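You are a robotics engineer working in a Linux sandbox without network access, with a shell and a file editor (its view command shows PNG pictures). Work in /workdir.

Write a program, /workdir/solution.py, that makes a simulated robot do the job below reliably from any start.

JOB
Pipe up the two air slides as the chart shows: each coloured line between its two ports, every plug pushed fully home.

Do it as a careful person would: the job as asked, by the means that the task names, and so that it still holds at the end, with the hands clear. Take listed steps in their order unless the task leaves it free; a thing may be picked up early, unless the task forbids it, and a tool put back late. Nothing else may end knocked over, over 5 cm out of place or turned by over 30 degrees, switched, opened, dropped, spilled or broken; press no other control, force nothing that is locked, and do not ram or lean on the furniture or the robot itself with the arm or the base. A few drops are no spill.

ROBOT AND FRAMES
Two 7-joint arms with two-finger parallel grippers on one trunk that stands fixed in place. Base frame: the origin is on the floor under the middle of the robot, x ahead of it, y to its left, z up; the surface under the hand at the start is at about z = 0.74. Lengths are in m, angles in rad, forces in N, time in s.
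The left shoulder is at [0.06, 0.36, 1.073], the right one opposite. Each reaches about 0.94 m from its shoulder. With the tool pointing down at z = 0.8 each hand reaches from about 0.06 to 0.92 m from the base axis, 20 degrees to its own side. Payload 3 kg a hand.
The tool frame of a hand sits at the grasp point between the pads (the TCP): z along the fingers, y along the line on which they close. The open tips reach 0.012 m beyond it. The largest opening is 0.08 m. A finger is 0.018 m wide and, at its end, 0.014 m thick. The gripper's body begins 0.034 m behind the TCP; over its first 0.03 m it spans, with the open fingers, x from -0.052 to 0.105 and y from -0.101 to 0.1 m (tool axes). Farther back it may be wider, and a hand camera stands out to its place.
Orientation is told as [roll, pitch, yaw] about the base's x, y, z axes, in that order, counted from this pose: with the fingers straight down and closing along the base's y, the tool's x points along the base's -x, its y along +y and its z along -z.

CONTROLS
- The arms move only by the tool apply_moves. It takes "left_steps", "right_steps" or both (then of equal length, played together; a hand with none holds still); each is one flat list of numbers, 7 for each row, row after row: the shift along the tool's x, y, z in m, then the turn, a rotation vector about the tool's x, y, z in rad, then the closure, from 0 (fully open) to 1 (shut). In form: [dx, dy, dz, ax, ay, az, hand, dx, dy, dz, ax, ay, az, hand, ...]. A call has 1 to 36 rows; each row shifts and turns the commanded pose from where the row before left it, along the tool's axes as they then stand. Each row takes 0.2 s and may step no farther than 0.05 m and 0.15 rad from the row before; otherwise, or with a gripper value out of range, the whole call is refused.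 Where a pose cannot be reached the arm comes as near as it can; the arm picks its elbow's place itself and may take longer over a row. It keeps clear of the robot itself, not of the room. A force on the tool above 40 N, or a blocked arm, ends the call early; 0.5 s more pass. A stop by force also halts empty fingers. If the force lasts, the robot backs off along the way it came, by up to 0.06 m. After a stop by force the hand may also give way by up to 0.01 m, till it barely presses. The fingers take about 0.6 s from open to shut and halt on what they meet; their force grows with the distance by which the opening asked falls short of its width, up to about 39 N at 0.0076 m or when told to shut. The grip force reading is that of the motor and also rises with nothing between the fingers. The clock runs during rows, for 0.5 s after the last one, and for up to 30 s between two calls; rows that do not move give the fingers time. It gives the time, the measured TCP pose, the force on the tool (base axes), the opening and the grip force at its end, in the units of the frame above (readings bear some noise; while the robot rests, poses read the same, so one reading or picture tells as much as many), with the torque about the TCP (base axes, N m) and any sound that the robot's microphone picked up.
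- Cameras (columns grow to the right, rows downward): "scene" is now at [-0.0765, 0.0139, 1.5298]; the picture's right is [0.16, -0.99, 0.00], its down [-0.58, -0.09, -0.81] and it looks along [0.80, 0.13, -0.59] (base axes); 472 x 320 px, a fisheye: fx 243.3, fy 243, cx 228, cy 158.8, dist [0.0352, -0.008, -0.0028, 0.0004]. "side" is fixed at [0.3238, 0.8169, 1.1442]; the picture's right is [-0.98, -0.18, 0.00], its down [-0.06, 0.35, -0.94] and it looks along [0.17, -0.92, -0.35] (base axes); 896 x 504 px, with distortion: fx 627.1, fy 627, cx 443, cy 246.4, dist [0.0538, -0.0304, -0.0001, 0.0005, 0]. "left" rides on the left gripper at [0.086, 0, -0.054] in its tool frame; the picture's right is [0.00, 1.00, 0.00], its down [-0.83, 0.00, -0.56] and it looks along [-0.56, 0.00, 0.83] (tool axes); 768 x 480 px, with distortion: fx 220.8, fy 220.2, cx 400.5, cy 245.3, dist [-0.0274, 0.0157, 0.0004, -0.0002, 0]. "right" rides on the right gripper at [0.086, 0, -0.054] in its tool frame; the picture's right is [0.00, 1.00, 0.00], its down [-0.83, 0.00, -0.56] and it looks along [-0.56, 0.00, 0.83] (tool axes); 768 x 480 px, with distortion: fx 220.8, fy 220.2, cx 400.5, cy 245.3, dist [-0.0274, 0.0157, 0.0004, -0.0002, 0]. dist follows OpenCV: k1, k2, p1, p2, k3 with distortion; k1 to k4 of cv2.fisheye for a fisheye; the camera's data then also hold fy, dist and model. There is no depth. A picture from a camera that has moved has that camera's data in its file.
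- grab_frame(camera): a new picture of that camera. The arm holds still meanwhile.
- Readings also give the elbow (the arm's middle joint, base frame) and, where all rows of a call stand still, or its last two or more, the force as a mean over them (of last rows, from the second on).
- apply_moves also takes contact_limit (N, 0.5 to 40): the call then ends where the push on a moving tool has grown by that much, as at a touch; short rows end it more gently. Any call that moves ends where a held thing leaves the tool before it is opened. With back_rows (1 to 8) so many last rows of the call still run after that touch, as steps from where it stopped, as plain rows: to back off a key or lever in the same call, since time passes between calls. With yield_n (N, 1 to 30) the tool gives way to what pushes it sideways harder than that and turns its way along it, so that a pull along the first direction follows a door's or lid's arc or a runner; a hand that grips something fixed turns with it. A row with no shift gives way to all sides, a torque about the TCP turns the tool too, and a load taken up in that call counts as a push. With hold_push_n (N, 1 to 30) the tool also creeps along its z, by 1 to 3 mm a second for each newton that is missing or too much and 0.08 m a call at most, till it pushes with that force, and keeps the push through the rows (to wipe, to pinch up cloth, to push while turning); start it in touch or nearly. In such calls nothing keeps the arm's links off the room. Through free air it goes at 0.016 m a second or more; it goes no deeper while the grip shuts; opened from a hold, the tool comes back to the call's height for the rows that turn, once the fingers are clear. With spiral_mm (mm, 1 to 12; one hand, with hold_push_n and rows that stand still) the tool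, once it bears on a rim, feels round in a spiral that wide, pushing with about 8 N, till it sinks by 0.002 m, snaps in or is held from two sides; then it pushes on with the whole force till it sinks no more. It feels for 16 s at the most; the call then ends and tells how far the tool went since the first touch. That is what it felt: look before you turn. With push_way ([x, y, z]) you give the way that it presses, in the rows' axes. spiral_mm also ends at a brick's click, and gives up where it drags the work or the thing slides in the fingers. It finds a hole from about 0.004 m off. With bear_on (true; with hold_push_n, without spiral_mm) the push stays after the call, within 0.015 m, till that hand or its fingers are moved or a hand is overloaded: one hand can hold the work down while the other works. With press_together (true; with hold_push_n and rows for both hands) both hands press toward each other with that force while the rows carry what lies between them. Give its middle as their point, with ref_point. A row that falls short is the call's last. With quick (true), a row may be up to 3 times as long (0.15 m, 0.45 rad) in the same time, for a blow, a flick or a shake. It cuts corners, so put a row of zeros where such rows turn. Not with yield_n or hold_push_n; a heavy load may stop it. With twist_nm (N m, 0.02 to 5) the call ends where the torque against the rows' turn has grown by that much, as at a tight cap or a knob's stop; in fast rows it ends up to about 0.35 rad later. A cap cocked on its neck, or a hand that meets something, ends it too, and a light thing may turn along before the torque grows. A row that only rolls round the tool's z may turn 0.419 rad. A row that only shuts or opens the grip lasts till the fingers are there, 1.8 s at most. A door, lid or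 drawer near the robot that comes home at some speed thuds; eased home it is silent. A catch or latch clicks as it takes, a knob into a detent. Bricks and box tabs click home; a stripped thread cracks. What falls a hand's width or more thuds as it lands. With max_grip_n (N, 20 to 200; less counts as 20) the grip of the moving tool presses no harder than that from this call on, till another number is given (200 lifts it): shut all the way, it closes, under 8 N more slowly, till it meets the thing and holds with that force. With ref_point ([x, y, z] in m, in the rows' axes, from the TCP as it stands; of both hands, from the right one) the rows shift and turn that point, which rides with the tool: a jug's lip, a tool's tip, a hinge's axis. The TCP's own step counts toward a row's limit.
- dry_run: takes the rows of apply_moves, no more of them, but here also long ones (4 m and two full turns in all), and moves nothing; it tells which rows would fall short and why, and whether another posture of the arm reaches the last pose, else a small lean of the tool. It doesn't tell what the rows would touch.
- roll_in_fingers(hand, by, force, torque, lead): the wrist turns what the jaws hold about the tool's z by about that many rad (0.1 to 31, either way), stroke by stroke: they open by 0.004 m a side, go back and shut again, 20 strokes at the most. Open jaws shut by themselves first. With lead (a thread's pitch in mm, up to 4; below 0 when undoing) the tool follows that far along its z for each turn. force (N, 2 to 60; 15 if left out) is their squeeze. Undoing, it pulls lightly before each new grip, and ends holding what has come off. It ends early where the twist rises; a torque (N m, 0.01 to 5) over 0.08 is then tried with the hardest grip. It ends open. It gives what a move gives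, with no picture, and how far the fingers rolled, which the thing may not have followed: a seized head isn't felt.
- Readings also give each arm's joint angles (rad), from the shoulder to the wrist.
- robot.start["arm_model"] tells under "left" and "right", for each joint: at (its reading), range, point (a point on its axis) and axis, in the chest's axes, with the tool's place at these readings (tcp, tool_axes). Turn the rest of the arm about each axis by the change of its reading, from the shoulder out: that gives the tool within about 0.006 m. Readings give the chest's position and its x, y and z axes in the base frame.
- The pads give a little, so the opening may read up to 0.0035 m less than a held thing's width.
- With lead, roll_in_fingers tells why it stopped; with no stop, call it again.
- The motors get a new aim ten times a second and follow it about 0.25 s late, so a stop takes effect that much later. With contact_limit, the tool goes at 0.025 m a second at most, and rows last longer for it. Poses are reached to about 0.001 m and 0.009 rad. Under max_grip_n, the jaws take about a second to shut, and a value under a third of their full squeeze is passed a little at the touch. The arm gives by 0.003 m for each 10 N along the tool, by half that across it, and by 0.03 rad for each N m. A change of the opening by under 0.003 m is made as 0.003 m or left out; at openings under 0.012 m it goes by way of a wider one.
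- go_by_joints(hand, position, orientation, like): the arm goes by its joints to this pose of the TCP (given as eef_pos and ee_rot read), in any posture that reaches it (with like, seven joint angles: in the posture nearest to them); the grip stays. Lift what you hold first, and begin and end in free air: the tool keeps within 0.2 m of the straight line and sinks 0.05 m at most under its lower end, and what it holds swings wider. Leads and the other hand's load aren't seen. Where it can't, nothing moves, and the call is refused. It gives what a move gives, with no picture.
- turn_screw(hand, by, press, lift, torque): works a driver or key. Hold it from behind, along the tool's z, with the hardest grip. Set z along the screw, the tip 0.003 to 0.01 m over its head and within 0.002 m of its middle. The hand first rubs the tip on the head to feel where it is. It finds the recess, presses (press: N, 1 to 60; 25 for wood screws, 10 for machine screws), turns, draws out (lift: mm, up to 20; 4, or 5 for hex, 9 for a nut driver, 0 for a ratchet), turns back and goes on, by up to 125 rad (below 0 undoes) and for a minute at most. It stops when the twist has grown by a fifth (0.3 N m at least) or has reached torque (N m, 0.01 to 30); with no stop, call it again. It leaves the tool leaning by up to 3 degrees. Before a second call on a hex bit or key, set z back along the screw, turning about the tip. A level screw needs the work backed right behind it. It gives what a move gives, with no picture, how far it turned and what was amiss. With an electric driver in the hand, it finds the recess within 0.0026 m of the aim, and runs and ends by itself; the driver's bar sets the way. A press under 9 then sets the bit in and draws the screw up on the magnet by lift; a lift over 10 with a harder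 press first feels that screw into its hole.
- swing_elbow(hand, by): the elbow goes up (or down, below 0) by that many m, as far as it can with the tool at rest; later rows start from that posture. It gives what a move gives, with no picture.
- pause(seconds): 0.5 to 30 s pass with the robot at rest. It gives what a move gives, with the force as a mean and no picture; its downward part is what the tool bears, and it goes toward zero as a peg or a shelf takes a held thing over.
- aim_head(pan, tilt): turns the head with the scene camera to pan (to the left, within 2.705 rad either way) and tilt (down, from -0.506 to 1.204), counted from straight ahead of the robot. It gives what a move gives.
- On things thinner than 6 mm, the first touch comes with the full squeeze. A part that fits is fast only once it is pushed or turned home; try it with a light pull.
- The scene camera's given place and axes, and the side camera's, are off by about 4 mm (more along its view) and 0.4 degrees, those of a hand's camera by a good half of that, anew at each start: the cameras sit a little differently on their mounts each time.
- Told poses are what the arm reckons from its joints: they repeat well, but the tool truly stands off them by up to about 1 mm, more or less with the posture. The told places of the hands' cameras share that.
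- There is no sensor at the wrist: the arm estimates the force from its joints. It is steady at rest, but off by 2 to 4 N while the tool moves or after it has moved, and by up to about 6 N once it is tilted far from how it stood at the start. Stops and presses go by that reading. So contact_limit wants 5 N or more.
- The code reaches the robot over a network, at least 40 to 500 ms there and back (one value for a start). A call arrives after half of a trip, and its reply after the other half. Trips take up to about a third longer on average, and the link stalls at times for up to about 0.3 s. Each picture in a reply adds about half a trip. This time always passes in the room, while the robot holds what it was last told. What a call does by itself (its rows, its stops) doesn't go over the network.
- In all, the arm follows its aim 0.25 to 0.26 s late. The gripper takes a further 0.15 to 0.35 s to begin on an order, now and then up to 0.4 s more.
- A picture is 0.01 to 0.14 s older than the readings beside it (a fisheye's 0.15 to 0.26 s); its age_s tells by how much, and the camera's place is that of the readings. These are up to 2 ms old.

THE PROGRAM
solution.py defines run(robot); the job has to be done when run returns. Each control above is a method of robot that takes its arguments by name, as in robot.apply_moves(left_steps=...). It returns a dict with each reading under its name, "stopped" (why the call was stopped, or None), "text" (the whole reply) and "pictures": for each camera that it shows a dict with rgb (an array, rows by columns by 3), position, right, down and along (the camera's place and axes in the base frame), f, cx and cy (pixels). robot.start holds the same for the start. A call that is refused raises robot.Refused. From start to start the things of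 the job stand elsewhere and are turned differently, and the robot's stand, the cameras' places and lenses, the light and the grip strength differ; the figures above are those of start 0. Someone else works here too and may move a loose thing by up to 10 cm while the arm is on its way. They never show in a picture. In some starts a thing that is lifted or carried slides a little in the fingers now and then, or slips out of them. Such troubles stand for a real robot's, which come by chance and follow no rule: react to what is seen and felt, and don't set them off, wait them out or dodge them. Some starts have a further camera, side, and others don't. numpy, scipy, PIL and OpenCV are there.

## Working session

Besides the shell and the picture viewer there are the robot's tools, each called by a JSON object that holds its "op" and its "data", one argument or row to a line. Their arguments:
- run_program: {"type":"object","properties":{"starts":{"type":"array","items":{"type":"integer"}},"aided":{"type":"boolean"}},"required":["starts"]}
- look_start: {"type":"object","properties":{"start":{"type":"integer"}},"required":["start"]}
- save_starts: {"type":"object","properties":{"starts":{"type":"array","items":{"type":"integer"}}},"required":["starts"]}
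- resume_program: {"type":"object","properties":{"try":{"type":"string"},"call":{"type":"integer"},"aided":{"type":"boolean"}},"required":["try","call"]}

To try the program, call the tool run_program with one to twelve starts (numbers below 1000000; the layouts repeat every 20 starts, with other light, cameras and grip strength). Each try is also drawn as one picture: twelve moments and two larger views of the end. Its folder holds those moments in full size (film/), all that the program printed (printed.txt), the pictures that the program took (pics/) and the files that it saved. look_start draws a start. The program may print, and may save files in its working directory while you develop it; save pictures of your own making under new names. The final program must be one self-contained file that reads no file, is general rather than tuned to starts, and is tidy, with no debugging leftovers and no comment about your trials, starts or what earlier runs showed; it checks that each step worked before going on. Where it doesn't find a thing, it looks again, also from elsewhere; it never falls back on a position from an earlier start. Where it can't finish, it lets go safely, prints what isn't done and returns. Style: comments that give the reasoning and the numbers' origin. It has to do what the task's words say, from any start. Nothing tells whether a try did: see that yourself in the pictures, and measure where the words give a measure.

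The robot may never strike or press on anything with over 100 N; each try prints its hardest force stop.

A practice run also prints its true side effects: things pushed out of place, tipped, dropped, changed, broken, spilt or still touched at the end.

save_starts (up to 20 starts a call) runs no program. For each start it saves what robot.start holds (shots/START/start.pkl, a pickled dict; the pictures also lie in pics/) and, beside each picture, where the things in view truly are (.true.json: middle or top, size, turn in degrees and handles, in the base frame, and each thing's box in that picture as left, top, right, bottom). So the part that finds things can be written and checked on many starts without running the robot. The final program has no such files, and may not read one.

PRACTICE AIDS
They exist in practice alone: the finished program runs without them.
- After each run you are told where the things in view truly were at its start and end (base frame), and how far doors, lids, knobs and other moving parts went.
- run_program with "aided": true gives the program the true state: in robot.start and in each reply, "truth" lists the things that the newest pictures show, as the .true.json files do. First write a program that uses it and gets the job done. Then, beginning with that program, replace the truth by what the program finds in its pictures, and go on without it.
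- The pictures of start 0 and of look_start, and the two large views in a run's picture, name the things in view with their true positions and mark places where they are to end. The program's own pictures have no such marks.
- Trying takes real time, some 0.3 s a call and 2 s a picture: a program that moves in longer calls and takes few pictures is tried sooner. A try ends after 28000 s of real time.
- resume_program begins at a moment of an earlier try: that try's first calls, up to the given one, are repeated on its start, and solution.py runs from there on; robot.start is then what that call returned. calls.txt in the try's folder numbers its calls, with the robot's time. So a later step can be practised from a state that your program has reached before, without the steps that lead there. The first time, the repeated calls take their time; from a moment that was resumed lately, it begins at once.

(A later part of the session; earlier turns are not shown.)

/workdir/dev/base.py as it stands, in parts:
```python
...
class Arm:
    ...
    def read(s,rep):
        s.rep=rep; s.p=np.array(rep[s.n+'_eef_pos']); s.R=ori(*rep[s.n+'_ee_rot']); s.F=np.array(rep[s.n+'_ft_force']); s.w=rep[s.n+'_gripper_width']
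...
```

{"op": "run_program", "data": {
  "starts": [500,501,502,503,504,505,506,507,508,509]
}}

```text
start 500: the program ran to its end; ended at 716 s after 505 calls; force stops 0; side effects: none; picture: runs/024_start500/film.png
truly, at the start (base frame, m): yellow air line middle [0.448, 0.289, 0.743]; yellow plug middle [0.565, 0.342, 0.748], turned -85.0 degrees; yellow plug middle [0.573, 0.258, 0.748], turned -85.0 degrees; red air line middle [0.43, 0.083, 0.743]; red plug middle [0.547, 0.136, 0.748], turned -85.0 degrees; red plug middle [0.555, 0.052, 0.748], turned -85.0 degrees; green air line middle [0.412, -0.062, 0.743]; green plug middle [0.52, 0.008, 0.748], turned -76.0 degrees; green plug middle [0.54, -0.074, 0.748], turned -76.0 degrees; blue air line middle [0.46, -0.209, 0.743]; blue plug middle [0.563, -0.131, 0.748], turned -72.0 degrees; blue plug middle [0.589, -0.211, 0.748], turned -73.0 degrees; black air line middle [0.408, -0.28, 0.744]; black plug middle [0.537, -0.284, 0.748], turned -110.0 degrees; black plug middle [0.506, -0.363, 0.748], turned -110.0 degrees; piping chart middle [0.864, 0.017, 0.873], turned -91.0 degrees
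truly, at the end (base frame, m): yellow air line middle [0.498, 0.153, 0.765]; yellow plug middle [0.61, 0.253, 0.786], turned -90.0 degrees; yellow plug middle [0.61, 0.055, 0.786], turned -90.0 degrees; red air line middle [0.492, 0.151, 0.761]; red plug middle [0.61, 0.197, 0.786], turned -90.0 degrees; red plug middle [0.61, 0.105, 0.786], turned -90.0 degrees; green air line middle [0.53, -0.164, 0.774]; green plug middle [0.61, 0.005, 0.786], turned -90.0 degrees; green plug middle [0.61, -0.333, 0.786], turned -90.0 degrees; blue air line middle [0.492, -0.14, 0.761]; blue plug middle [0.61, -0.095, 0.786], turned -90.0 degrees; blue plug middle [0.61, -0.185, 0.786], turned -90.0 degrees; black air line middle [0.502, -0.161, 0.765]; black plug middle [0.61, -0.045, 0.786], turned -90.0 degrees; black plug middle [0.61, -0.277, 0.786], turned -90.0 degrees
All ten plugs are home.

start 501: the program ran to its end; ended at 813 s after 501 calls; force stops 0; side effects: none; picture: runs/024_start501/film.png
truly, at the start (base frame, m): yellow air line middle [0.425, 0.15, 0.743]; yellow plug middle [0.548, 0.19, 0.748], turned -92.0 degrees; yellow plug middle [0.545, 0.106, 0.748], turned -91.0 degrees; red air line middle [0.426, 0.097, 0.744]; red plug middle [0.543, 0.153, 0.748], turned -84.0 degrees; red plug middle [0.551, 0.069, 0.748], turned -84.0 degrees; green air line middle [0.418, -0.032, 0.743]; green plug middle [0.54, 0.01, 0.748], turned -90.0 degrees; green plug middle [0.54, -0.074, 0.748], turned -90.0 degrees; blue air line middle [0.381, -0.175, 0.743]; blue plug middle [0.502, -0.131, 0.748], turned -89.0 degrees; blue plug middle [0.503, -0.216, 0.748], turned -89.0 degrees; black air line middle [0.355, -0.295, 0.743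]; black plug middle [0.479, -0.261, 0.748], turned -94.0 degrees; black plug middle [0.474, -0.345, 0.748], turned -94.0 degrees; piping chart middle [0.85, 0.09, 0.873], turned -96.0 degrees
truly, at the end (base frame, m): yellow air line middle [0.499, 0.149, 0.764]; yellow plug middle [0.61, 0.253, 0.786], turned -90.0 degrees; yellow plug middle [0.61, 0.055, 0.786], turned -90.0 degrees; red air line middle [0.492, 0.159, 0.763]; red plug middle [0.61, 0.197, 0.786], turned -90.0 degrees; red plug middle [0.61, 0.105, 0.786], turned -90.0 degrees; green air line middle [0.53, -0.164, 0.774]; green plug middle [0.61, 0.005, 0.786], turned -90.0 degrees; green plug middle [0.61, -0.333, 0.786], turned -90.0 degrees; blue air line middle [0.493, -0.145, 0.76]; blue plug middle [0.61, -0.095, 0.786], turned -90.0 degrees; blue plug middle [0.61, -0.185, 0.786], turned -90.0 degrees; black air line middle [0.504, -0.167, 0.764]; black plug middle [0.61, -0.045, 0.786], turned -90.0 degrees; black plug middle [0.61, -0.277, 0.786], turned -90.0 degrees
Trying again: the fingers met something on their way down.
All ten plugs are home.

start 502: the program ran to its end; ended at 816 s after 576 calls; force stops 0; side effects: none; picture: runs/024_start502/film.png
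truly, at the start (base frame, m): yellow air line middle [0.541, 0.383, 0.743]; yellow plug middle [0.667, 0.41, 0.748], turned -97.0 degrees; yellow plug middle [0.657, 0.327, 0.748], turned -97.0 degrees; red air line middle [0.563, 0.206, 0.743]; red plug middle [0.682, 0.255, 0.748], turned -86.0 degrees; red plug middle [0.687, 0.172, 0.748], turned -86.0 degrees; green air line middle [0.546, 0.107, 0.743]; green plug middle [0.672, 0.132, 0.748], turned -98.0 degrees; green plug middle [0.66, 0.049, 0.748], turned -98.0 degrees; blue air line middle [0.51, 0.013, 0.743]; blue plug middle [0.637, -0.008, 0.748], turned -118.0 degrees; blue plug middle [0.597, -0.082, 0.748], turned -118.0 degrees; black air line middle [0.526, -0.139, 0.743]; black plug middle [0.651, -0.167, 0.748], turned -122.0 degrees; black plug middle [0.607, -0.239, 0.748], turned -122.0 degrees
truly, at the end (base frame, m): yellow air line middle [0.648, 0.255, 0.766]; yellow plug middle [0.76, 0.353, 0.786], turned -90.0 degrees; yellow plug middle [0.76, 0.155, 0.786], turned -90.0 degrees; red air line middle [0.642, 0.247, 0.762]; red plug middle [0.76, 0.297, 0.786], turned -90.0 degrees; red plug middle [0.76, 0.205, 0.786], turned -90.0 degrees; green air line middle [0.68, -0.063, 0.775]; green plug middle [0.76, 0.105, 0.786], turned -90.0 degrees; green plug middle [0.761, -0.233, 0.786], turned -90.0 degrees; blue air line middle [0.642, -0.041, 0.761]; blue plug middle [0.76, 0.005, 0.786], turned -90.0 degrees; blue plug middle [0.76, -0.085, 0.786], turned -90.0 degrees; black air line middle [0.653, -0.061, 0.765]; black plug middle [0.76, 0.055, 0.786], turned -91.0 degrees; black plug middle [0.761, -0.177, 0.786], turned -90.0 degrees
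All ten plugs are home.

start 503: the program ran to its end; ended at 648 s after 468 calls; force stops 0; side effects: none; picture: runs/024_start503/film.png
truly, at the start (base frame, m): yellow air line middle [0.391, 0.235, 0.744]; yellow plug middle [0.5, 0.298, 0.748], turned -81.0 degrees; yellow plug middle [0.521, 0.216, 0.748], turned -81.0 degrees; red air line middle [0.402, 0.222, 0.743]; red plug middle [0.535, 0.256, 0.748], turned -95.0 degrees; red plug middle [0.511, 0.17, 0.748], turned -87.0 degrees; green air line middle [0.457, 0.037, 0.744]; green plug middle [0.57, 0.094, 0.748], turned -79.0 degrees; green plug middle [0.585, 0.012, 0.748], turned -79.0 degrees; blue air line middle [0.334, 0.026, 0.742]; blue plug middle [0.456, 0.068, 0.748], turned -90.0 degrees; blue plug middle [0.457, -0.016, 0.748], turned -90.0 degrees; black air line middle [0.386, -0.164, 0.743]; black plug middle [0.513, -0.143, 0.748], turned -100.0 degrees; black plug middle [0.499, -0.225, 0.748], turned -100.0 degrees
truly, at the end (base frame, m): yellow air line middle [0.498, 0.254, 0.765]; yellow plug middle [0.61, 0.353, 0.786], turned -90.0 degrees; yellow plug middle [0.61, 0.155, 0.786], turned -90.0 degrees; red air line middle [0.492, 0.243, 0.761]; red plug middle [0.61, 0.297, 0.786], turned -90.0 degrees; red plug middle [0.61, 0.205, 0.786], turned -90.0 degrees; green air line middle [0.53, -0.063, 0.775]; green plug middle [0.61, 0.105, 0.786], turned -90.0 degrees; green plug middle [0.611, -0.233, 0.786], turned -90.0 degrees; blue air line middle [0.492, -0.039, 0.761]; blue plug middle [0.61, 0.005, 0.786], turned -90.0 degrees; blue plug middle [0.611, -0.085, 0.786], turned -90.0 degrees; black air line middle [0.502, -0.062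, 0.765]; black plug middle [0.61, 0.055, 0.786], turned -90.0 degrees; black plug middle [0.611, -0.177, 0.786], turned -90.0 degrees
All ten plugs are home.

start 504: the program ran to its end; ended at 830 s after 528 calls; force stops 0; side effects: none; picture: runs/024_start504/film.png
truly, at the start (base frame, m): yellow air line middle [0.508, 0.337, 0.743]; yellow plug middle [0.636, 0.321, 0.748], turned -116.0 degrees; yellow plug middle [0.599, 0.245, 0.748], turned -116.0 degrees; red air line middle [0.468, 0.143, 0.743]; red plug middle [0.597, 0.144, 0.748], turned -109.0 degrees; red plug middle [0.57, 0.064, 0.748], turned -109.0 degrees; green air line middle [0.504, -0.033, 0.743]; green plug middle [0.627, 0.005, 0.748], turned -92.0 degrees; green plug middle [0.625, -0.079, 0.748], turned -92.0 degrees; blue air line middle [0.483, -0.189, 0.743]; blue plug middle [0.593, -0.122, 0.748], turned -78.0 degrees; blue plug middle [0.611, -0.204, 0.748], turned -78.0 degrees; black air line middle [0.463, -0.373, 0.743]; black plug middle [0.563, -0.292, 0.748], turned -70.0 degrees; black plug middle [0.592, -0.371, 0.748], turned -70.0 degrees
truly, at the end (base frame, m): yellow air line middle [0.548, 0.157, 0.765]; yellow plug middle [0.66, 0.253, 0.786], turned -90.0 degrees; yellow plug middle [0.66, 0.055, 0.786], turned -90.0 degrees; red air line middle [0.542, 0.152, 0.761]; red plug middle [0.66, 0.197, 0.786], turned -90.0 degrees; red plug middle [0.66, 0.105, 0.786], turned -90.0 degrees; green air line middle [0.58, -0.164, 0.775]; green plug middle [0.66, 0.005, 0.786], turned -90.0 degrees; green plug middle [0.661, -0.333, 0.786], turned -90.0 degrees; blue air line middle [0.542, -0.142, 0.761]; blue plug middle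 [0.661, -0.095, 0.786], turned -90.0 degrees; blue plug middle [0.661, -0.185, 0.786], turned -90.0 degrees; black air line middle [0.553, -0.162, 0.765]; black plug middle [0.661, -0.045, 0.786], turned -90.0 degrees; black plug middle [0.661, -0.277, 0.786], turned -90.0 degrees
All ten plugs are home.

start 505: the program ran to its end; ended at 966 s after 546 calls; force stops 0; side effects: none; picture: runs/024_start505/film.png
truly, at the start (base frame, m): yellow air line middle [0.545, 0.453, 0.743]; yellow plug middle [0.667, 0.411, 0.748], turned -128.0 degrees; yellow plug middle [0.615, 0.345, 0.748], turned -128.0 degrees; red air line middle [0.556, 0.173, 0.743]; red plug middle [0.657, 0.253, 0.748], turned -71.0 degrees; red plug middle [0.685, 0.174, 0.748], turned -71.0 degrees; green air line middle [0.518, 0.047, 0.743]; green plug middle [0.623, 0.121, 0.748], turned -74.0 degrees; green plug middle [0.646, 0.04, 0.748], turned -74.0 degrees; blue air line middle [0.544, -0.111, 0.743]; blue plug middle [0.651, -0.04, 0.748], turned -76.0 degrees; blue plug middle [0.672, -0.122, 0.748], turned -76.0 degrees; black air line middle [0.513, -0.218, 0.743]; black plug middle [0.63, -0.165, 0.748], turned -85.0 degrees; black plug middle [0.638, -0.249, 0.748], turned -85.0 degrees
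truly, at the end (base frame, m): yellow air line middle [0.598, 0.256, 0.765]; yellow plug middle [0.71, 0.353, 0.786], turned -90.0 degrees; yellow plug middle [0.71, 0.155, 0.786], turned -90.0 degrees; red air line middle [0.593, 0.243, 0.76]; red plug middle [0.71, 0.297, 0.786], turned -90.0 degrees; red plug middle [0.71, 0.205, 0.786], turned -90.0 degrees; green air line middle [0.63, -0.063, 0.775]; green plug middle [0.71, 0.105, 0.786], turned -90.0 degrees; green plug middle [0.711, -0.233, 0.786], turned -90.0 degrees; blue air line middle [0.592, -0.041, 0.761]; blue plug middle [0.71, 0.005, 0.786], turned -90.0 degrees; blue plug middle [0.711, -0.085, 0.786], turned -90.0 degrees; black air line middle [0.602, -0.061, 0.765]; black plug middle [0.71, 0.055, 0.786], turned -90.0 degrees; black plug middle [0.711, -0.177, 0.786], turned -90.0 degrees
Trying again: the plug slipped out of the fingers.
All ten plugs are home.

start 506: the program ran to its end; ended at 1044 s after 680 calls; force stops 0; side effects: none; picture: runs/024_start506/film.png
truly, at the start (base frame, m): yellow air line middle [0.53, 0.243, 0.743]; yellow plug middle [0.656, 0.27, 0.748], turned -97.0 degrees; yellow plug middle [0.646, 0.187, 0.748], turned -97.0 degrees; red air line middle [0.483, -0.015, 0.744]; red plug middle [0.605, -0.002, 0.748], turned -96.0 degrees; red plug middle [0.596, -0.086, 0.748], turned -96.0 degrees; green air line middle [0.564, -0.063, 0.743]; green plug middle [0.678, 0.003, 0.748], turned -83.0 degrees; green plug middle [0.689, -0.081, 0.748], turned -83.0 degrees; blue air line middle [0.422, -0.16, 0.742]; blue plug middle [0.526, -0.084, 0.748], turned -73.0 degrees; blue plug middle [0.551, -0.164, 0.748], turned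 -73.0 degrees; black air line middle [0.511, -0.341, 0.743]; black plug middle [0.639, -0.333, 0.748], turned -106.0 degrees; black plug middle [0.617, -0.414, 0.748], turned -106.0 degrees
truly, at the end (base frame, m): yellow air line middle [0.599, 0.106, 0.762]; yellow plug middle [0.71, 0.203, 0.786], turned -90.0 degrees; yellow plug middle [0.71, 0.005, 0.786], turned -91.0 degrees; red air line middle [0.594, 0.119, 0.764]; red plug middle [0.71, 0.147, 0.786], turned -90.0 degrees; red plug middle [0.71, 0.055, 0.787], turned -89.0 degrees; green air line middle [0.634, -0.214, 0.773]; green plug middle [0.71, -0.045, 0.786], turned -90.0 degrees; green plug middle [0.71, -0.383, 0.786], turned -90.0 degrees; blue air line middle [0.592, -0.19, 0.762]; blue plug middle [0.71, -0.145, 0.786], turned -90.0 degrees; blue plug middle [0.71, -0.235, 0.786], turned -89.0 degrees; black air line middle [0.603, -0.211, 0.763]; black plug middle [0.71, -0.095, 0.786], turned -90.0 degrees; black plug middle [0.71, -0.327, 0.786], turned -90.0 degrees
All ten plugs are home.

start 507: the program ran to its end; ended at 917 s after 541 calls; force stops 1, the hardest at 40 N; side effects: none; picture: runs/024_start507/film.png
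truly, at the start (base frame, m): yellow air line middle [0.338, 0.441, 0.743]; yellow plug middle [0.466, 0.429, 0.748], turned -114.0 degrees; yellow plug middle [0.432, 0.353, 0.748], turned -114.0 degrees; red air line middle [0.401, 0.296, 0.743]; red plug middle [0.518, 0.362, 0.748], turned -89.0 degrees; red plug middle [0.52, 0.278, 0.748], turned -89.0 degrees; green air line middle [0.378, 0.105, 0.743]; green plug middle [0.48, 0.186, 0.748], turned -70.0 degrees; green plug middle [0.506, 0.106, 0.748], turned -76.0 degrees; blue air line middle [0.323, -0.029, 0.743]; blue plug middle [0.452, 0.002, 0.748], turned -90.0 degrees; blue plug middle [0.438, -0.077, 0.748], turned -99.0 degrees; black air line middle [0.365, -0.201, 0.743]; black plug middle [0.484, -0.151, 0.748], turned -86.0 degrees; black plug middle [0.489, -0.234, 0.748], turned -86.0 degrees; piping chart middle [0.813, 0.079, 0.873], turned -84.0 degrees
truly, at the end (base frame, m): yellow air line middle [0.448, 0.305, 0.765]; yellow plug middle [0.56, 0.403, 0.786], turned -90.0 degrees; yellow plug middle [0.56, 0.205, 0.786], turned -90.0 degrees; red air line middle [0.442, 0.29, 0.763]; red plug middle [0.56, 0.347, 0.786], turned -90.0 degrees; red plug middle [0.56, 0.255, 0.786], turned -90.0 degrees; green air line middle [0.48, -0.013, 0.774]; green plug middle [0.56, 0.155, 0.786], turned -90.0 degrees; green plug middle [0.561, -0.183, 0.786], turned -90.0 degrees; blue air line middle [0.442, 0.011, 0.761]; blue plug middle [0.56, 0.055, 0.786], turned -90.0 degrees; blue plug middle [0.56, -0.035, 0.786], turned -90.0 degrees; black air line middle [0.452, -0.012, 0.765]; black plug middle [0.56, 0.105, 0.786], turned -90.0 degrees; black plug middle [0.561, -0.127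, 0.786], turned -90.0 degrees; fittings tub middle [0.895, -0.42, 0.785], turned -105.0 degrees
Trying again: the plug slipped out of the fingers.
All ten plugs are home.

start 508: the program ran to its end; ended at 905 s after 625 calls; force stops 0; side effects: none; picture: runs/024_start508/film.png
truly, at the start (base frame, m): yellow air line middle [0.37, 0.171, 0.744]; yellow plug middle [0.452, 0.269, 0.748], turned -56.0 degrees; yellow plug middle [0.497, 0.198, 0.748], turned -59.0 degrees; red air line middle [0.413, 0.084, 0.743]; red plug middle [0.528, 0.136, 0.748], turned -82.0 degrees; red plug middle [0.541, 0.055, 0.748], turned -86.0 degrees; green air line middle [0.411, -0.049, 0.743]; green plug middle [0.526, 0.01, 0.748], turned -82.0 degrees; green plug middle [0.538, -0.073, 0.748], turned -82.0 degrees; blue air line middle [0.395, -0.172, 0.744]; blue plug middle [0.512, -0.116, 0.748], turned -82.0 degrees; blue plug middle [0.52, -0.202, 0.748], turned -86.0 degrees; black air line middle [0.429, -0.259, 0.743]; black plug middle [0.549, -0.304, 0.748], turned -129.0 degrees; black plug middle [0.496, -0.37, 0.748], turned -129.0 degrees; piping chart middle [0.881, -0.078, 0.873], turned -93.0 degrees
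truly, at the end (base frame, m): yellow air line middle [0.498, 0.156, 0.765]; yellow plug middle [0.61, 0.253, 0.786], turned -90.0 degrees; yellow plug middle [0.61, 0.055, 0.786], turned -90.0 degrees; red air line middle [0.492, 0.143, 0.762]; red plug middle [0.61, 0.197, 0.786], turned -90.0 degrees; red plug middle [0.61, 0.105, 0.786], turned -90.0 degrees; green air line middle [0.532, -0.163, 0.77]; green plug middle [0.61, 0.005, 0.786], turned -90.0 degrees; green plug middle [0.611, -0.333, 0.786], turned -90.0 degrees; blue air line middle [0.493, -0.135, 0.759]; blue plug middle [0.61, -0.095, 0.786], turned -90.0 degrees; blue plug middle [0.61, -0.185, 0.786], turned -90.0 degrees; black air line middle [0.503, -0.161, 0.764]; black plug middle [0.61, -0.045, 0.786], turned -90.0 degrees; black plug middle [0.611, -0.277, 0.786], turned -90.0 degrees
Trying again: the plug slipped out of the fingers.
Trying again: the plug slipped out of the fingers.
All ten plugs are home.

start 509: the program ran to its end; ended at 754 s after 495 calls; force stops 0; side effects: none; picture: runs/024_start509/film.png
truly, at the start (base frame, m): yellow air line middle [0.376, 0.273, 0.743]; yellow plug middle [0.485, 0.34, 0.748], turned -77.0 degrees; yellow plug middle [0.504, 0.258, 0.748], turned -77.0 degrees; red air line middle [0.422, 0.217, 0.744]; red plug middle [0.547, 0.185, 0.748], turned -123.0 degrees; red plug middle [0.501, 0.115, 0.748], turned -124.0 degrees; green air line middle [0.446, 0.058, 0.745]; green plug middle [0.567, 0.114, 0.748], turned -93.0 degrees; green plug middle [0.563, 0.031, 0.748], turned -93.0 degrees; blue air line middle [0.417, -0.039, 0.743]; blue plug middle [0.541, -0.006, 0.748], turned -94.0 degrees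; blue plug middle [0.535, -0.089, 0.748], turned -94.0 degrees; black air line middle [0.431, -0.316, 0.743]; black plug middle [0.501, -0.207, 0.748], turned -52.0 degrees; black plug middle [0.553, -0.273, 0.748], turned -52.0 degrees; piping chart middle [0.876, -0.034, 0.873], turned -88.0 degrees
truly, at the end (base frame, m): yellow air line middle [0.498, 0.204, 0.764]; yellow plug middle [0.61, 0.303, 0.786], turned -90.0 degrees; yellow plug middle [0.61, 0.106, 0.786], turned -91.0 degrees; red air line middle [0.492, 0.198, 0.762]; red plug middle [0.61, 0.247, 0.786], turned -90.0 degrees; red plug middle [0.61, 0.155, 0.786], turned -90.0 degrees; green air line middle [0.531, -0.117, 0.776]; green plug middle [0.61, 0.055, 0.786], turned -90.0 degrees; green plug middle [0.611, -0.283, 0.786], turned -90.0 degrees; blue air line middle [0.492, -0.09, 0.761]; blue plug middle [0.61, -0.045, 0.786], turned -90.0 degrees; blue plug middle [0.611, -0.135, 0.786], turned -90.0 degrees; black air line middle [0.502, -0.111, 0.766]; black plug middle [0.61, 0.005, 0.786], turned -90.0 degrees; black plug middle [0.611, -0.227, 0.786], turned -90.0 degrees
All ten plugs are home.
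```

{"op": "run_program", "data": {
  "starts": [510,511,512,513,514,515,516,517,518,519]
}}

```text
start 510: the program ran to its end; ended at 864 s after 586 calls; force stops 0; side effects: none; picture: runs/025_start510/film.png
truly, at the start (base frame, m): yellow air line middle [0.441, 0.255, 0.743]; yellow plug middle [0.57, 0.254, 0.748], turned -110.0 degrees; yellow plug middle [0.542, 0.175, 0.748], turned -110.0 degrees; red air line middle [0.553, 0.173, 0.743]; red plug middle [0.683, 0.218, 0.748], turned -105.0 degrees; red plug middle [0.662, 0.136, 0.748], turned -105.0 degrees; green air line middle [0.509, 0.053, 0.744]; green plug middle [0.636, 0.055, 0.748], turned -106.0 degrees; green plug middle [0.613, -0.026, 0.748], turned -106.0 degrees; blue air line middle [0.547, -0.036, 0.743]; blue plug middle [0.668, -0.014, 0.748], turned -104.0 degrees; blue plug middle [0.665, -0.1, 0.748], turned -100.0 degrees; black air line middle [0.413, -0.253, 0.741]; black plug middle [0.527, -0.193, 0.748], turned -82.0 degrees; black plug middle [0.539, -0.277, 0.748], turned -82.0 degrees; piping chart middle [0.963, 0.104, 0.873], turned -97.0 degrees
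truly, at the end (base frame, m): yellow air line middle [0.599, 0.21, 0.763]; yellow plug middle [0.71, 0.303, 0.786], turned -90.0 degrees; yellow plug middle [0.71, 0.105, 0.786], turned -90.0 degrees; red air line middle [0.598, 0.171, 0.761]; red plug middle [0.71, 0.247, 0.786], turned -91.0 degrees; red plug middle [0.71, 0.155, 0.786], turned -90.0 degrees; green air line middle [0.63, -0.107, 0.773]; green plug middle [0.71, 0.055, 0.786], turned -89.0 degrees; green plug middle [0.71, -0.282, 0.786], turned -92.0 degrees; blue air line middle [0.592, -0.089, 0.76]; blue plug middle [0.71, -0.045, 0.786], turned -90.0 degrees; blue plug middle [0.711, -0.135, 0.786], turned -90.0 degrees; black air line middle [0.602, -0.112, 0.766]; black plug middle [0.71, 0.005, 0.786], turned -90.0 degrees; black plug middle [0.711, -0.227, 0.786], turned -90.0 degrees
Trying again: the plug slipped out of the fingers.
All ten plugs are home.

start 511: the program ran to its end; ended at 932 s after 562 calls; force stops 0; side effects: none; picture: runs/025_start511/film.png
truly, at the start (base frame, m): yellow air line middle [0.452, 0.215, 0.743]; yellow plug middle [0.579, 0.202, 0.748], turned -115.0 degrees; yellow plug middle [0.545, 0.125, 0.748], turned -115.0 degrees; red air line middle [0.518, 0.127, 0.743]; red plug middle [0.65, 0.168, 0.748], turned -111.0 degrees; red plug middle [0.62, 0.089, 0.748], turned -111.0 degrees; green air line middle [0.499, -0.04, 0.744]; green plug middle [0.609, 0.028, 0.748], turned -78.0 degrees; green plug middle [0.625, -0.054, 0.748], turned -78.0 degrees; blue air line middle [0.547, -0.108, 0.743]; blue plug middle [0.676, -0.102, 0.748], turned -106.0 degrees; blue plug middle [0.652, -0.183, 0.748], turned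 -106.0 degrees; black air line middle [0.546, -0.275, 0.743]; black plug middle [0.671, -0.304, 0.748], turned -122.0 degrees; black plug middle [0.626, -0.376, 0.748], turned -122.0 degrees; piping chart middle [0.977, -0.009, 0.873], turned -94.0 degrees
truly, at the end (base frame, m): yellow air line middle [0.599, 0.155, 0.761]; yellow plug middle [0.71, 0.253, 0.786], turned -90.0 degrees; yellow plug middle [0.71, 0.056, 0.786], turned -91.0 degrees; red air line middle [0.603, 0.112, 0.764]; red plug middle [0.71, 0.197, 0.786], turned -90.0 degrees; red plug middle [0.71, 0.105, 0.786], turned -90.0 degrees; green air line middle [0.63, -0.163, 0.774]; green plug middle [0.71, 0.005, 0.786], turned -90.0 degrees; green plug middle [0.711, -0.333, 0.786], turned -90.0 degrees; blue air line middle [0.592, -0.144, 0.761]; blue plug middle [0.71, -0.095, 0.786], turned -90.0 degrees; blue plug middle [0.711, -0.185, 0.786], turned -90.0 degrees; black air line middle [0.602, -0.161, 0.765]; black plug middle [0.71, -0.045, 0.786], turned -90.0 degrees; black plug middle [0.711, -0.277, 0.786], turned -90.0 degrees
All ten plugs are home.

start 512: the program ran to its end; ended at 1005 s after 646 calls; force stops 0; side effects: none; picture: runs/025_start512/film.png
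truly, at the start (base frame, m): yellow air line middle [0.5, 0.196, 0.743]; yellow plug middle [0.617, 0.248, 0.748], turned -85.0 degrees; yellow plug middle [0.624, 0.164, 0.748], turned -85.0 degrees; red air line middle [0.428, 0.01, 0.743]; red plug middle [0.52, 0.094, 0.748], turned -71.0 degrees; red plug middle [0.559, 0.019, 0.749], turned -63.0 degrees; green air line middle [0.5, 0.007, 0.744]; green plug middle [0.629, 0.01, 0.748], turned -109.0 degrees; green plug middle [0.602, -0.073, 0.748], turned -107.0 degrees; blue air line middle [0.488, -0.226, 0.743]; blue plug middle [0.608, -0.178, 0.748], turned -87.0 degrees; blue plug middle [0.612, -0.262, 0.748], turned -87.0 degrees; black air line middle [0.381, -0.305, 0.742]; black plug middle [0.509, -0.291, 0.748], turned -103.0 degrees; black plug middle [0.491, -0.373, 0.748], turned -103.0 degrees
truly, at the end (base frame, m): yellow air line middle [0.548, 0.105, 0.765]; yellow plug middle [0.66, 0.203, 0.786], turned -90.0 degrees; yellow plug middle [0.66, 0.005, 0.786], turned -90.0 degrees; red air line middle [0.542, 0.103, 0.761]; red plug middle [0.66, 0.147, 0.786], turned -90.0 degrees; red plug middle [0.66, 0.055, 0.786], turned -90.0 degrees; green air line middle [0.58, -0.21, 0.775]; green plug middle [0.66, -0.045, 0.786], turned -90.0 degrees; green plug middle [0.661, -0.382, 0.786], turned -91.0 degrees; blue air line middle [0.542, -0.189, 0.761]; blue plug middle [0.661, -0.145, 0.786], turned -90.0 degrees; blue plug middle [0.661, -0.235, 0.786], turned -90.0 degrees; black air line middle [0.553, -0.211, 0.765]; black plug middle [0.661, -0.095, 0.786], turned -90.0 degrees; black plug middle [0.661, -0.327, 0.786], turned -90.0 degrees
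Trying again: the plug could not be brought home.
Trying again: the plug could not be brought home.
All ten plugs are home.

start 513: the program ran to its end; ended at 2245 s after 1093 calls; force stops 0; side effects: none; picture: runs/025_start513/film.png
truly, at the start (base frame, m): yellow air line middle [0.509, 0.318, 0.743]; yellow plug middle [0.636, 0.342, 0.748], turned -98.0 degrees; yellow plug middle [0.624, 0.259, 0.748], turned -98.0 degrees; red air line middle [0.496, 0.119, 0.743]; red plug middle [0.605, 0.188, 0.748], turned -77.0 degrees; red plug middle [0.624, 0.106, 0.748], turned -77.0 degrees; green air line middle [0.483, -0.017, 0.743]; green plug middle [0.597, 0.043, 0.748], turned -81.0 degrees; green plug middle [0.61, -0.04, 0.748], turned -81.0 degrees; blue air line middle [0.415, -0.068, 0.744]; blue plug middle [0.522, 0.002, 0.748], turned -76.0 degrees; blue plug middle [0.543, -0.079, 0.748], turned -76.0 degrees; black air line middle [0.406, -0.242, 0.743]; black plug middle [0.534, -0.232, 0.748], turned -104.0 degrees; black plug middle [0.514, -0.313, 0.748], turned -104.0 degrees
truly, at the end (base frame, m): yellow air line middle [0.548, 0.206, 0.765]; yellow plug middle [0.66, 0.303, 0.786], turned -90.0 degrees; yellow plug middle [0.66, 0.105, 0.786], turned -90.0 degrees; red air line middle [0.542, 0.192, 0.763]; red plug middle [0.66, 0.247, 0.786], turned -90.0 degrees; red plug middle [0.66, 0.155, 0.786], turned -90.0 degrees; green air line middle [0.596, -0.115, 0.784]; green plug middle [0.661, -0.283, 0.786], turned -90.0 degrees; green plug middle [0.66, 0.055, 0.786], turned -89.0 degrees; blue air line middle [0.559, -0.125, 0.771]; blue plug middle [0.66, -0.045, 0.786], turned -90.0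 degrees; blue plug middle [0.66, -0.135, 0.786], turned -90.0 degrees; black air line middle [0.563, -0.126, 0.77]; black plug middle [0.66, 0.005, 0.786], turned -90.0 degrees; black plug middle [0.66, -0.227, 0.786], turned -91.0 degrees
Trying again: the plug could not be brought home.
Trying again: the fingers shut on nothing.
Trying again: the fingers shut on nothing.
Trying again: the plug has been moved.
Trying again: the fingers shut on nothing.
Trying again: the fingers shut on nothing.
Trying again: the plug has been moved.
Trying again: the plug could not be brought home.
All ten plugs are home.

start 514: the program ran to its end; ended at 1046 s after 668 calls; force stops 0; side effects: none; picture: runs/025_start514/film.png
truly, at the start (base frame, m): yellow air line middle [0.423, 0.375, 0.743]; yellow plug middle [0.552, 0.38, 0.748], turned -107.0 degrees; yellow plug middle [0.527, 0.299, 0.748], turned -107.0 degrees; red air line middle [0.387, 0.089, 0.744]; red plug middle [0.516, 0.103, 0.748], turned -104.0 degrees; red plug middle [0.495, 0.019, 0.748], turned -100.0 degrees; green air line middle [0.459, 0.002, 0.743]; green plug middle [0.579, 0.045, 0.748], turned -96.0 degrees; green plug middle [0.582, -0.039, 0.748], turned -89.0 degrees; blue air line middle [0.461, -0.028, 0.744]; blue plug middle [0.588, 0.003, 0.748], turned -96.0 degrees; blue plug middle [0.577, -0.081, 0.748], turned -97.0 degrees; black air line middle [0.439, -0.304, 0.743]; black plug middle [0.524, -0.208, 0.748], turned -60.0 degrees; black plug middle [0.565, -0.281, 0.748], turned -60.0 degrees; piping chart middle [0.86, 0.096, 0.873], turned -100.0 degrees
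truly, at the end (base frame, m): yellow air line middle [0.498, 0.205, 0.762]; yellow plug middle [0.61, 0.303, 0.786], turned -90.0 degrees; yellow plug middle [0.61, 0.105, 0.786], turned -90.0 degrees; red air line middle [0.492, 0.202, 0.764]; red plug middle [0.61, 0.247, 0.786], turned -90.0 degrees; red plug middle [0.61, 0.155, 0.786], turned -90.0 degrees; green air line middle [0.533, -0.109, 0.773]; green plug middle [0.61, 0.055, 0.786], turned -90.0 degrees; green plug middle [0.611, -0.283, 0.786], turned -90.0 degrees; blue air line middle [0.51, -0.04, 0.764]; blue plug middle [0.61, -0.044, 0.786], turned -91.0 degrees; blue plug middle [0.61, -0.135, 0.786], turned -91.0 degrees; black air line middle [0.504, -0.113, 0.761]; black plug middle [0.61, 0.005, 0.786], turned -90.0 degrees; black plug middle [0.611, -0.227, 0.786], turned -90.0 degrees
Trying again: the plug has been moved.
All ten plugs are home.

start 515: the program ran to its end; ended at 683 s after 459 calls; force stops 0; side effects: none; picture: runs/025_start515/film.png
truly, at the start (base frame, m): yellow air line middle [0.489, 0.302, 0.743]; yellow plug middle [0.607, 0.352, 0.748], turned -86.0 degrees; yellow plug middle [0.613, 0.268, 0.748], turned -86.0 degrees; red air line middle [0.496, 0.145, 0.743]; red plug middle [0.605, 0.212, 0.748], turned -78.0 degrees; red plug middle [0.624, 0.13, 0.748], turned -78.0 degrees; green air line middle [0.525, 0.008, 0.743]; green plug middle [0.632, 0.079, 0.748], turned -75.0 degrees; green plug middle [0.653, -0.002, 0.748], turned -75.0 degrees; blue air line middle [0.559, -0.126, 0.743]; blue plug middle [0.68, -0.082, 0.748], turned -89.0 degrees; blue plug middle [0.681, -0.166, 0.748], turned -89.0 degrees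; black air line middle [0.533, -0.259, 0.743]; black plug middle [0.656, -0.222, 0.748], turned -92.0 degrees; black plug middle [0.652, -0.306, 0.748], turned -92.0 degrees
truly, at the end (base frame, m): yellow air line middle [0.598, 0.203, 0.766]; yellow plug middle [0.71, 0.303, 0.786], turned -90.0 degrees; yellow plug middle [0.71, 0.105, 0.786], turned -90.0 degrees; red air line middle [0.592, 0.2, 0.762]; red plug middle [0.71, 0.247, 0.786], turned -90.0 degrees; red plug middle [0.71, 0.155, 0.786], turned -90.0 degrees; green air line middle [0.63, -0.114, 0.775]; green plug middle [0.71, 0.055, 0.786], turned -90.0 degrees; green plug middle [0.71, -0.283, 0.786], turned -90.0 degrees; blue air line middle [0.592, -0.093, 0.761]; blue plug middle [0.71, -0.045, 0.786], turned -90.0 degrees; blue plug middle [0.71, -0.135, 0.786], turned -90.0 degrees; black air line middle [0.603, -0.111, 0.765]; black plug middle [0.71, 0.005, 0.786], turned -90.0 degrees; black plug middle [0.71, -0.227, 0.786], turned -90.0 degrees
All ten plugs are home.

start 516: the program ran to its end; ended at 775 s after 505 calls; force stops 0; side effects: none; picture: runs/025_start516/film.png
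truly, at the start (base frame, m): yellow air line middle [0.462, 0.285, 0.743]; yellow plug middle [0.564, 0.364, 0.748], turned -71.0 degrees; yellow plug middle [0.591, 0.285, 0.748], turned -71.0 degrees; red air line middle [0.446, 0.158, 0.743]; red plug middle [0.563, 0.211, 0.748], turned -85.0 degrees; red plug middle [0.571, 0.128, 0.748], turned -85.0 degrees; green air line middle [0.45, -0.011, 0.743]; green plug middle [0.562, 0.054, 0.748], turned -79.0 degrees; green plug middle [0.578, -0.029, 0.748], turned -79.0 degrees; blue air line middle [0.434, -0.168, 0.743]; blue plug middle [0.534, -0.087, 0.748], turned -70.0 degrees; blue plug middle [0.563, -0.166, 0.748], turned -70.0 degrees; black air line middle [0.512, -0.296, 0.743]; black plug middle [0.62, -0.225, 0.748], turned -75.0 degrees; black plug middle [0.641, -0.306, 0.748], turned -75.0 degrees; piping chart middle [0.902, 0.081, 0.873], turned -94.0 degrees
truly, at the end (base frame, m): yellow air line middle [0.548, 0.202, 0.766]; yellow plug middle [0.66, 0.303, 0.786], turned -90.0 degrees; yellow plug middle [0.66, 0.105, 0.786], turned -90.0 degrees; red air line middle [0.542, 0.201, 0.762]; red plug middle [0.66, 0.247, 0.786], turned -90.0 degrees; red plug middle [0.66, 0.155, 0.786], turned -90.0 degrees; green air line middle [0.58, -0.113, 0.774]; green plug middle [0.66, 0.055, 0.786], turned -90.0 degrees; green plug middle [0.66, -0.283, 0.786], turned -90.0 degrees; blue air line middle [0.542, -0.088, 0.761]; blue plug middle [0.66, -0.045, 0.786], turned -90.0 degrees; blue plug middle [0.661, -0.135, 0.786], turned -90.0 degrees; black air line middle [0.553, -0.112, 0.765]; black plug middle [0.66, 0.005, 0.786], turned -90.0 degrees; black plug middle [0.661, -0.227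, 0.786], turned -90.0 degrees
Trying again: the plug could not be brought home.
All ten plugs are home.

start 517: the program ran to its end; ended at 990 s after 638 calls; force stops 0; side effects: none; picture: runs/025_start517/film.png
truly, at the start (base frame, m): yellow air line middle [0.395, 0.423, 0.743]; yellow plug middle [0.521, 0.399, 0.748], turned -119.0 degrees; yellow plug middle [0.484, 0.333, 0.748], turned -116.0 degrees; red air line middle [0.447, 0.287, 0.743]; red plug middle [0.575, 0.273, 0.748], turned -115.0 degrees; red plug middle [0.539, 0.197, 0.748], turned -115.0 degrees; green air line middle [0.409, -0.011, 0.743]; green plug middle [0.488, 0.086, 0.748], turned -64.0 degrees; green plug middle [0.538, 0.016, 0.748], turned -61.0 degrees; blue air line middle [0.346, -0.04, 0.743]; blue plug middle [0.468, 0.005, 0.748], turned -89.0 degrees; blue plug middle [0.469, -0.08, 0.748], turned -88.0 degrees; black air line middle [0.442, -0.13, 0.743]; black plug middle [0.563, -0.08, 0.748], turned -90.0 degrees; black plug middle [0.564, -0.164, 0.748], turned -90.0 degrees
truly, at the end (base frame, m): yellow air line middle [0.499, 0.262, 0.763]; yellow plug middle [0.61, 0.353, 0.786], turned -90.0 degrees; yellow plug middle [0.61, 0.155, 0.786], turned -91.0 degrees; red air line middle [0.496, 0.238, 0.766]; red plug middle [0.61, 0.297, 0.786], turned -90.0 degrees; red plug middle [0.61, 0.205, 0.786], turned -90.0 degrees; green air line middle [0.531, -0.067, 0.771]; green plug middle [0.61, 0.105, 0.786], turned -90.0 degrees; green plug middle [0.61, -0.233, 0.786], turned -90.0 degrees; blue air line middle [0.492, -0.044, 0.761]; blue plug middle [0.61, 0.005, 0.786], turned -90.0 degrees; blue plug middle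 [0.61, -0.085, 0.786], turned -90.0 degrees; black air line middle [0.521, -0.089, 0.767]; black plug middle [0.61, 0.055, 0.786], turned -90.0 degrees; black plug middle [0.61, -0.177, 0.786], turned -90.0 degrees
All ten plugs are home.

start 518: the program ran to its end; ended at 803 s after 548 calls; force stops 0; side effects: none; picture: runs/025_start518/film.png
truly, at the start (base frame, m): yellow air line middle [0.429, 0.327, 0.743]; yellow plug middle [0.55, 0.371, 0.748], turned -89.0 degrees; yellow plug middle [0.551, 0.287, 0.748], turned -89.0 degrees; red air line middle [0.497, 0.196, 0.743]; red plug middle [0.614, 0.25, 0.748], turned -85.0 degrees; red plug middle [0.622, 0.166, 0.748], turned -85.0 degrees; green air line middle [0.483, 0.05, 0.743]; green plug middle [0.604, 0.096, 0.748], turned -88.0 degrees; green plug middle [0.605, 0.013, 0.748], turned -87.0 degrees; blue air line middle [0.438, -0.012, 0.745]; blue plug middle [0.562, -0.037, 0.748], turned -117.0 degrees; blue plug middle [0.527, -0.105, 0.748], turned -121.0 degrees; black air line middle [0.465, -0.213, 0.743]; black plug middle [0.592, -0.195, 0.748], turned -101.0 degrees; black plug middle [0.576, -0.278, 0.748], turned -101.0 degrees; piping chart middle [0.897, 0.004, 0.873], turned -84.0 degrees
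truly, at the end (base frame, m): yellow air line middle [0.548, 0.256, 0.765]; yellow plug middle [0.66, 0.353, 0.786], turned -90.0 degrees; yellow plug middle [0.66, 0.155, 0.786], turned -90.0 degrees; red air line middle [0.542, 0.252, 0.761]; red plug middle [0.66, 0.297, 0.786], turned -90.0 degrees; red plug middle [0.66, 0.205, 0.786], turned -90.0 degrees; green air line middle [0.58, -0.064, 0.775]; green plug middle [0.66, 0.105, 0.786], turned -90.0 degrees; green plug middle [0.661, -0.233, 0.786], turned -90.0 degrees; blue air line middle [0.542, -0.041, 0.761]; blue plug middle [0.66, 0.005, 0.786], turned -90.0 degrees; blue plug middle [0.661, -0.085, 0.786], turned -90.0 degrees; black air line middle [0.552, -0.062, 0.765]; black plug middle [0.66, 0.055, 0.786], turned -90.0 degrees; black plug middle [0.661, -0.177, 0.786], turned -90.0 degrees
All ten plugs are home.

start 519: the program ran to its end; ended at 776 s after 485 calls; force stops 0; side effects: none; picture: runs/025_start519/film.png
truly, at the start (base frame, m): yellow air line middle [0.428, 0.308, 0.742]; yellow plug middle [0.543, 0.365, 0.748], turned -83.0 degrees; yellow plug middle [0.555, 0.282, 0.748], turned -83.0 degrees; red air line middle [0.565, 0.26, 0.743]; red plug middle [0.689, 0.294, 0.748], turned -94.0 degrees; red plug middle [0.683, 0.21, 0.748], turned -94.0 degrees; green air line middle [0.521, 0.038, 0.743]; green plug middle [0.624, 0.115, 0.748], turned -72.0 degrees; green plug middle [0.65, 0.035, 0.748], turned -72.0 degrees; blue air line middle [0.457, -0.093, 0.743]; blue plug middle [0.564, -0.022, 0.748], turned -75.0 degrees; blue plug middle [0.585, -0.103, 0.748], turned -75.0 degrees; black air line middle [0.518, -0.194,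 0.743]; black plug middle [0.646, -0.203, 0.748], turned -113.0 degrees; black plug middle [0.614, -0.28, 0.748], turned -113.0 degrees
truly, at the end (base frame, m): yellow air line middle [0.598, 0.253, 0.766]; yellow plug middle [0.71, 0.353, 0.786], turned -90.0 degrees; yellow plug middle [0.71, 0.155, 0.786], turned -90.0 degrees; red air line middle [0.592, 0.25, 0.762]; red plug middle [0.71, 0.297, 0.786], turned -90.0 degrees; red plug middle [0.71, 0.205, 0.786], turned -90.0 degrees; green air line middle [0.63, -0.064, 0.775]; green plug middle [0.71, 0.105, 0.786], turned -90.0 degrees; green plug middle [0.711, -0.233, 0.786], turned -90.0 degrees; blue air line middle [0.592, -0.034, 0.762]; blue plug middle [0.71, 0.005, 0.786], turned -90.0 degrees; blue plug middle [0.71, -0.085, 0.786], turned -90.0 degrees; black air line middle [0.603, -0.061, 0.764]; black plug middle [0.71, 0.055, 0.786], turned -90.0 degrees; black plug middle [0.711, -0.177, 0.786], turned -90.0 degrees
All ten plugs are home.
```

View /workdir/runs/025_start513/film.png

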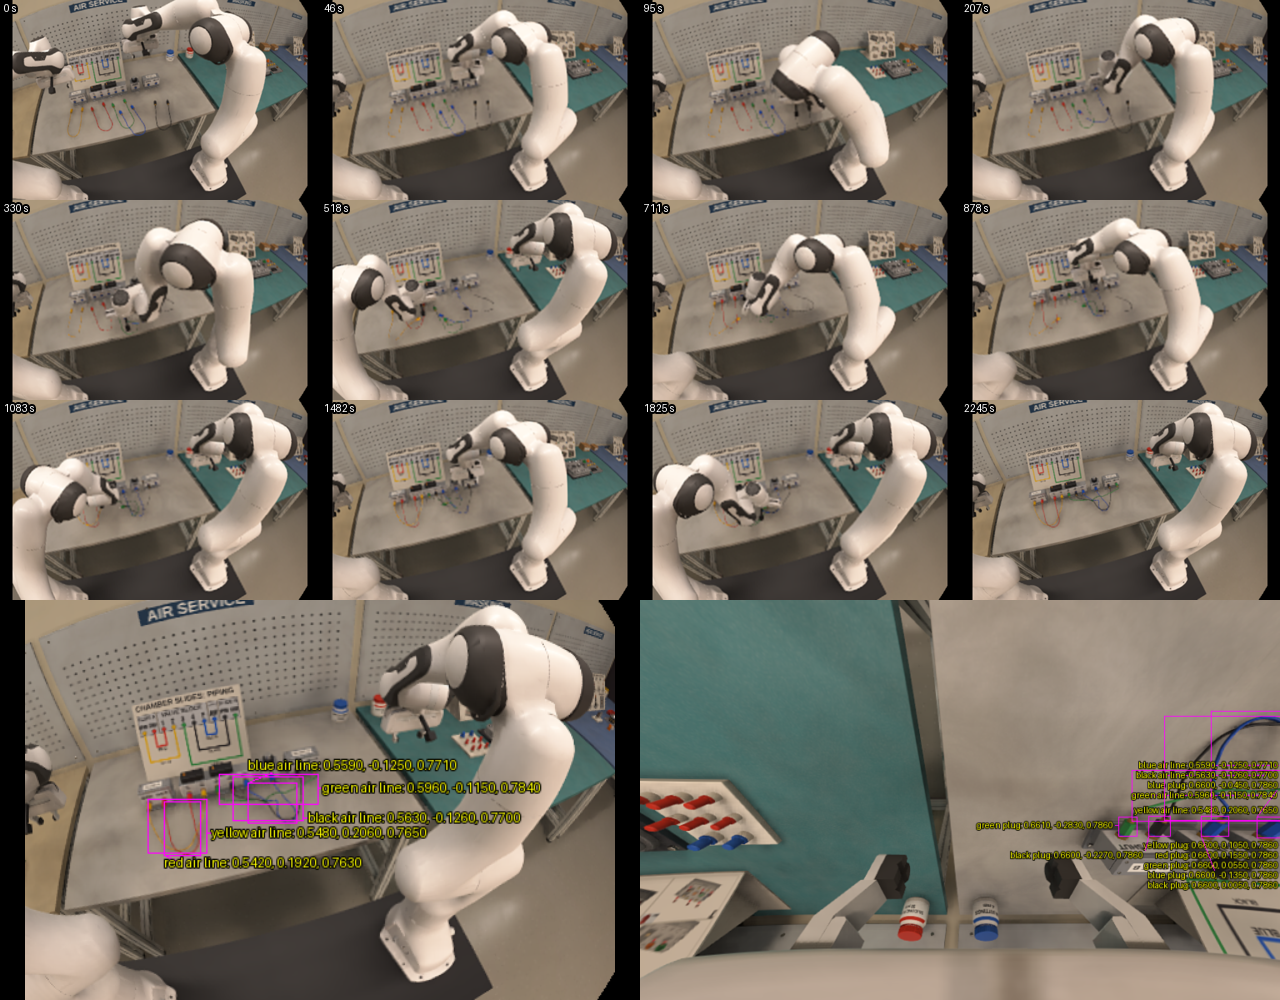

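```bash
cd /workdir; md5sum solution.py runs/025_start519/solution.py runs/024_start500/solution.py; cat runs/02[45]_start*/printed.txt | sort | uniq -c; grep -l "slipped" runs/02[45]_start*/printed.txt | wc -l; grep -l "Trying" runs/02[45]_start*/printed.txt | wc -l
```

```text
072b362c330e853c5e9081e35620565e  solution.py
072b362c330e853c5e9081e35620565e  runs/025_start519/solution.py
072b362c330e853c5e9081e35620565e  runs/024_start500/solution.py
     20 All ten plugs are home.
      1 Trying again: the fingers met something on their way down.
      4 Trying again: the fingers shut on nothing.
      5 Trying again: the plug could not be brought home.
      3 Trying again: the plug has been moved.
      5 Trying again: the plug slipped out of the fingers.
4
9
```

```bash
cd /workdir && md5sum solution.py dev/final_024.py && python3 -c "import ast;ast.parse(open('solution.py').read());print('parses')" && wc -l solution.py && grep -n "open(\|truth\|imread\|np.load\|pickle" solution.py
```

```text
072b362c330e853c5e9081e35620565e  solution.py
072b362c330e853c5e9081e35620565e  dev/final_024.py
parses
1643 solution.py
```

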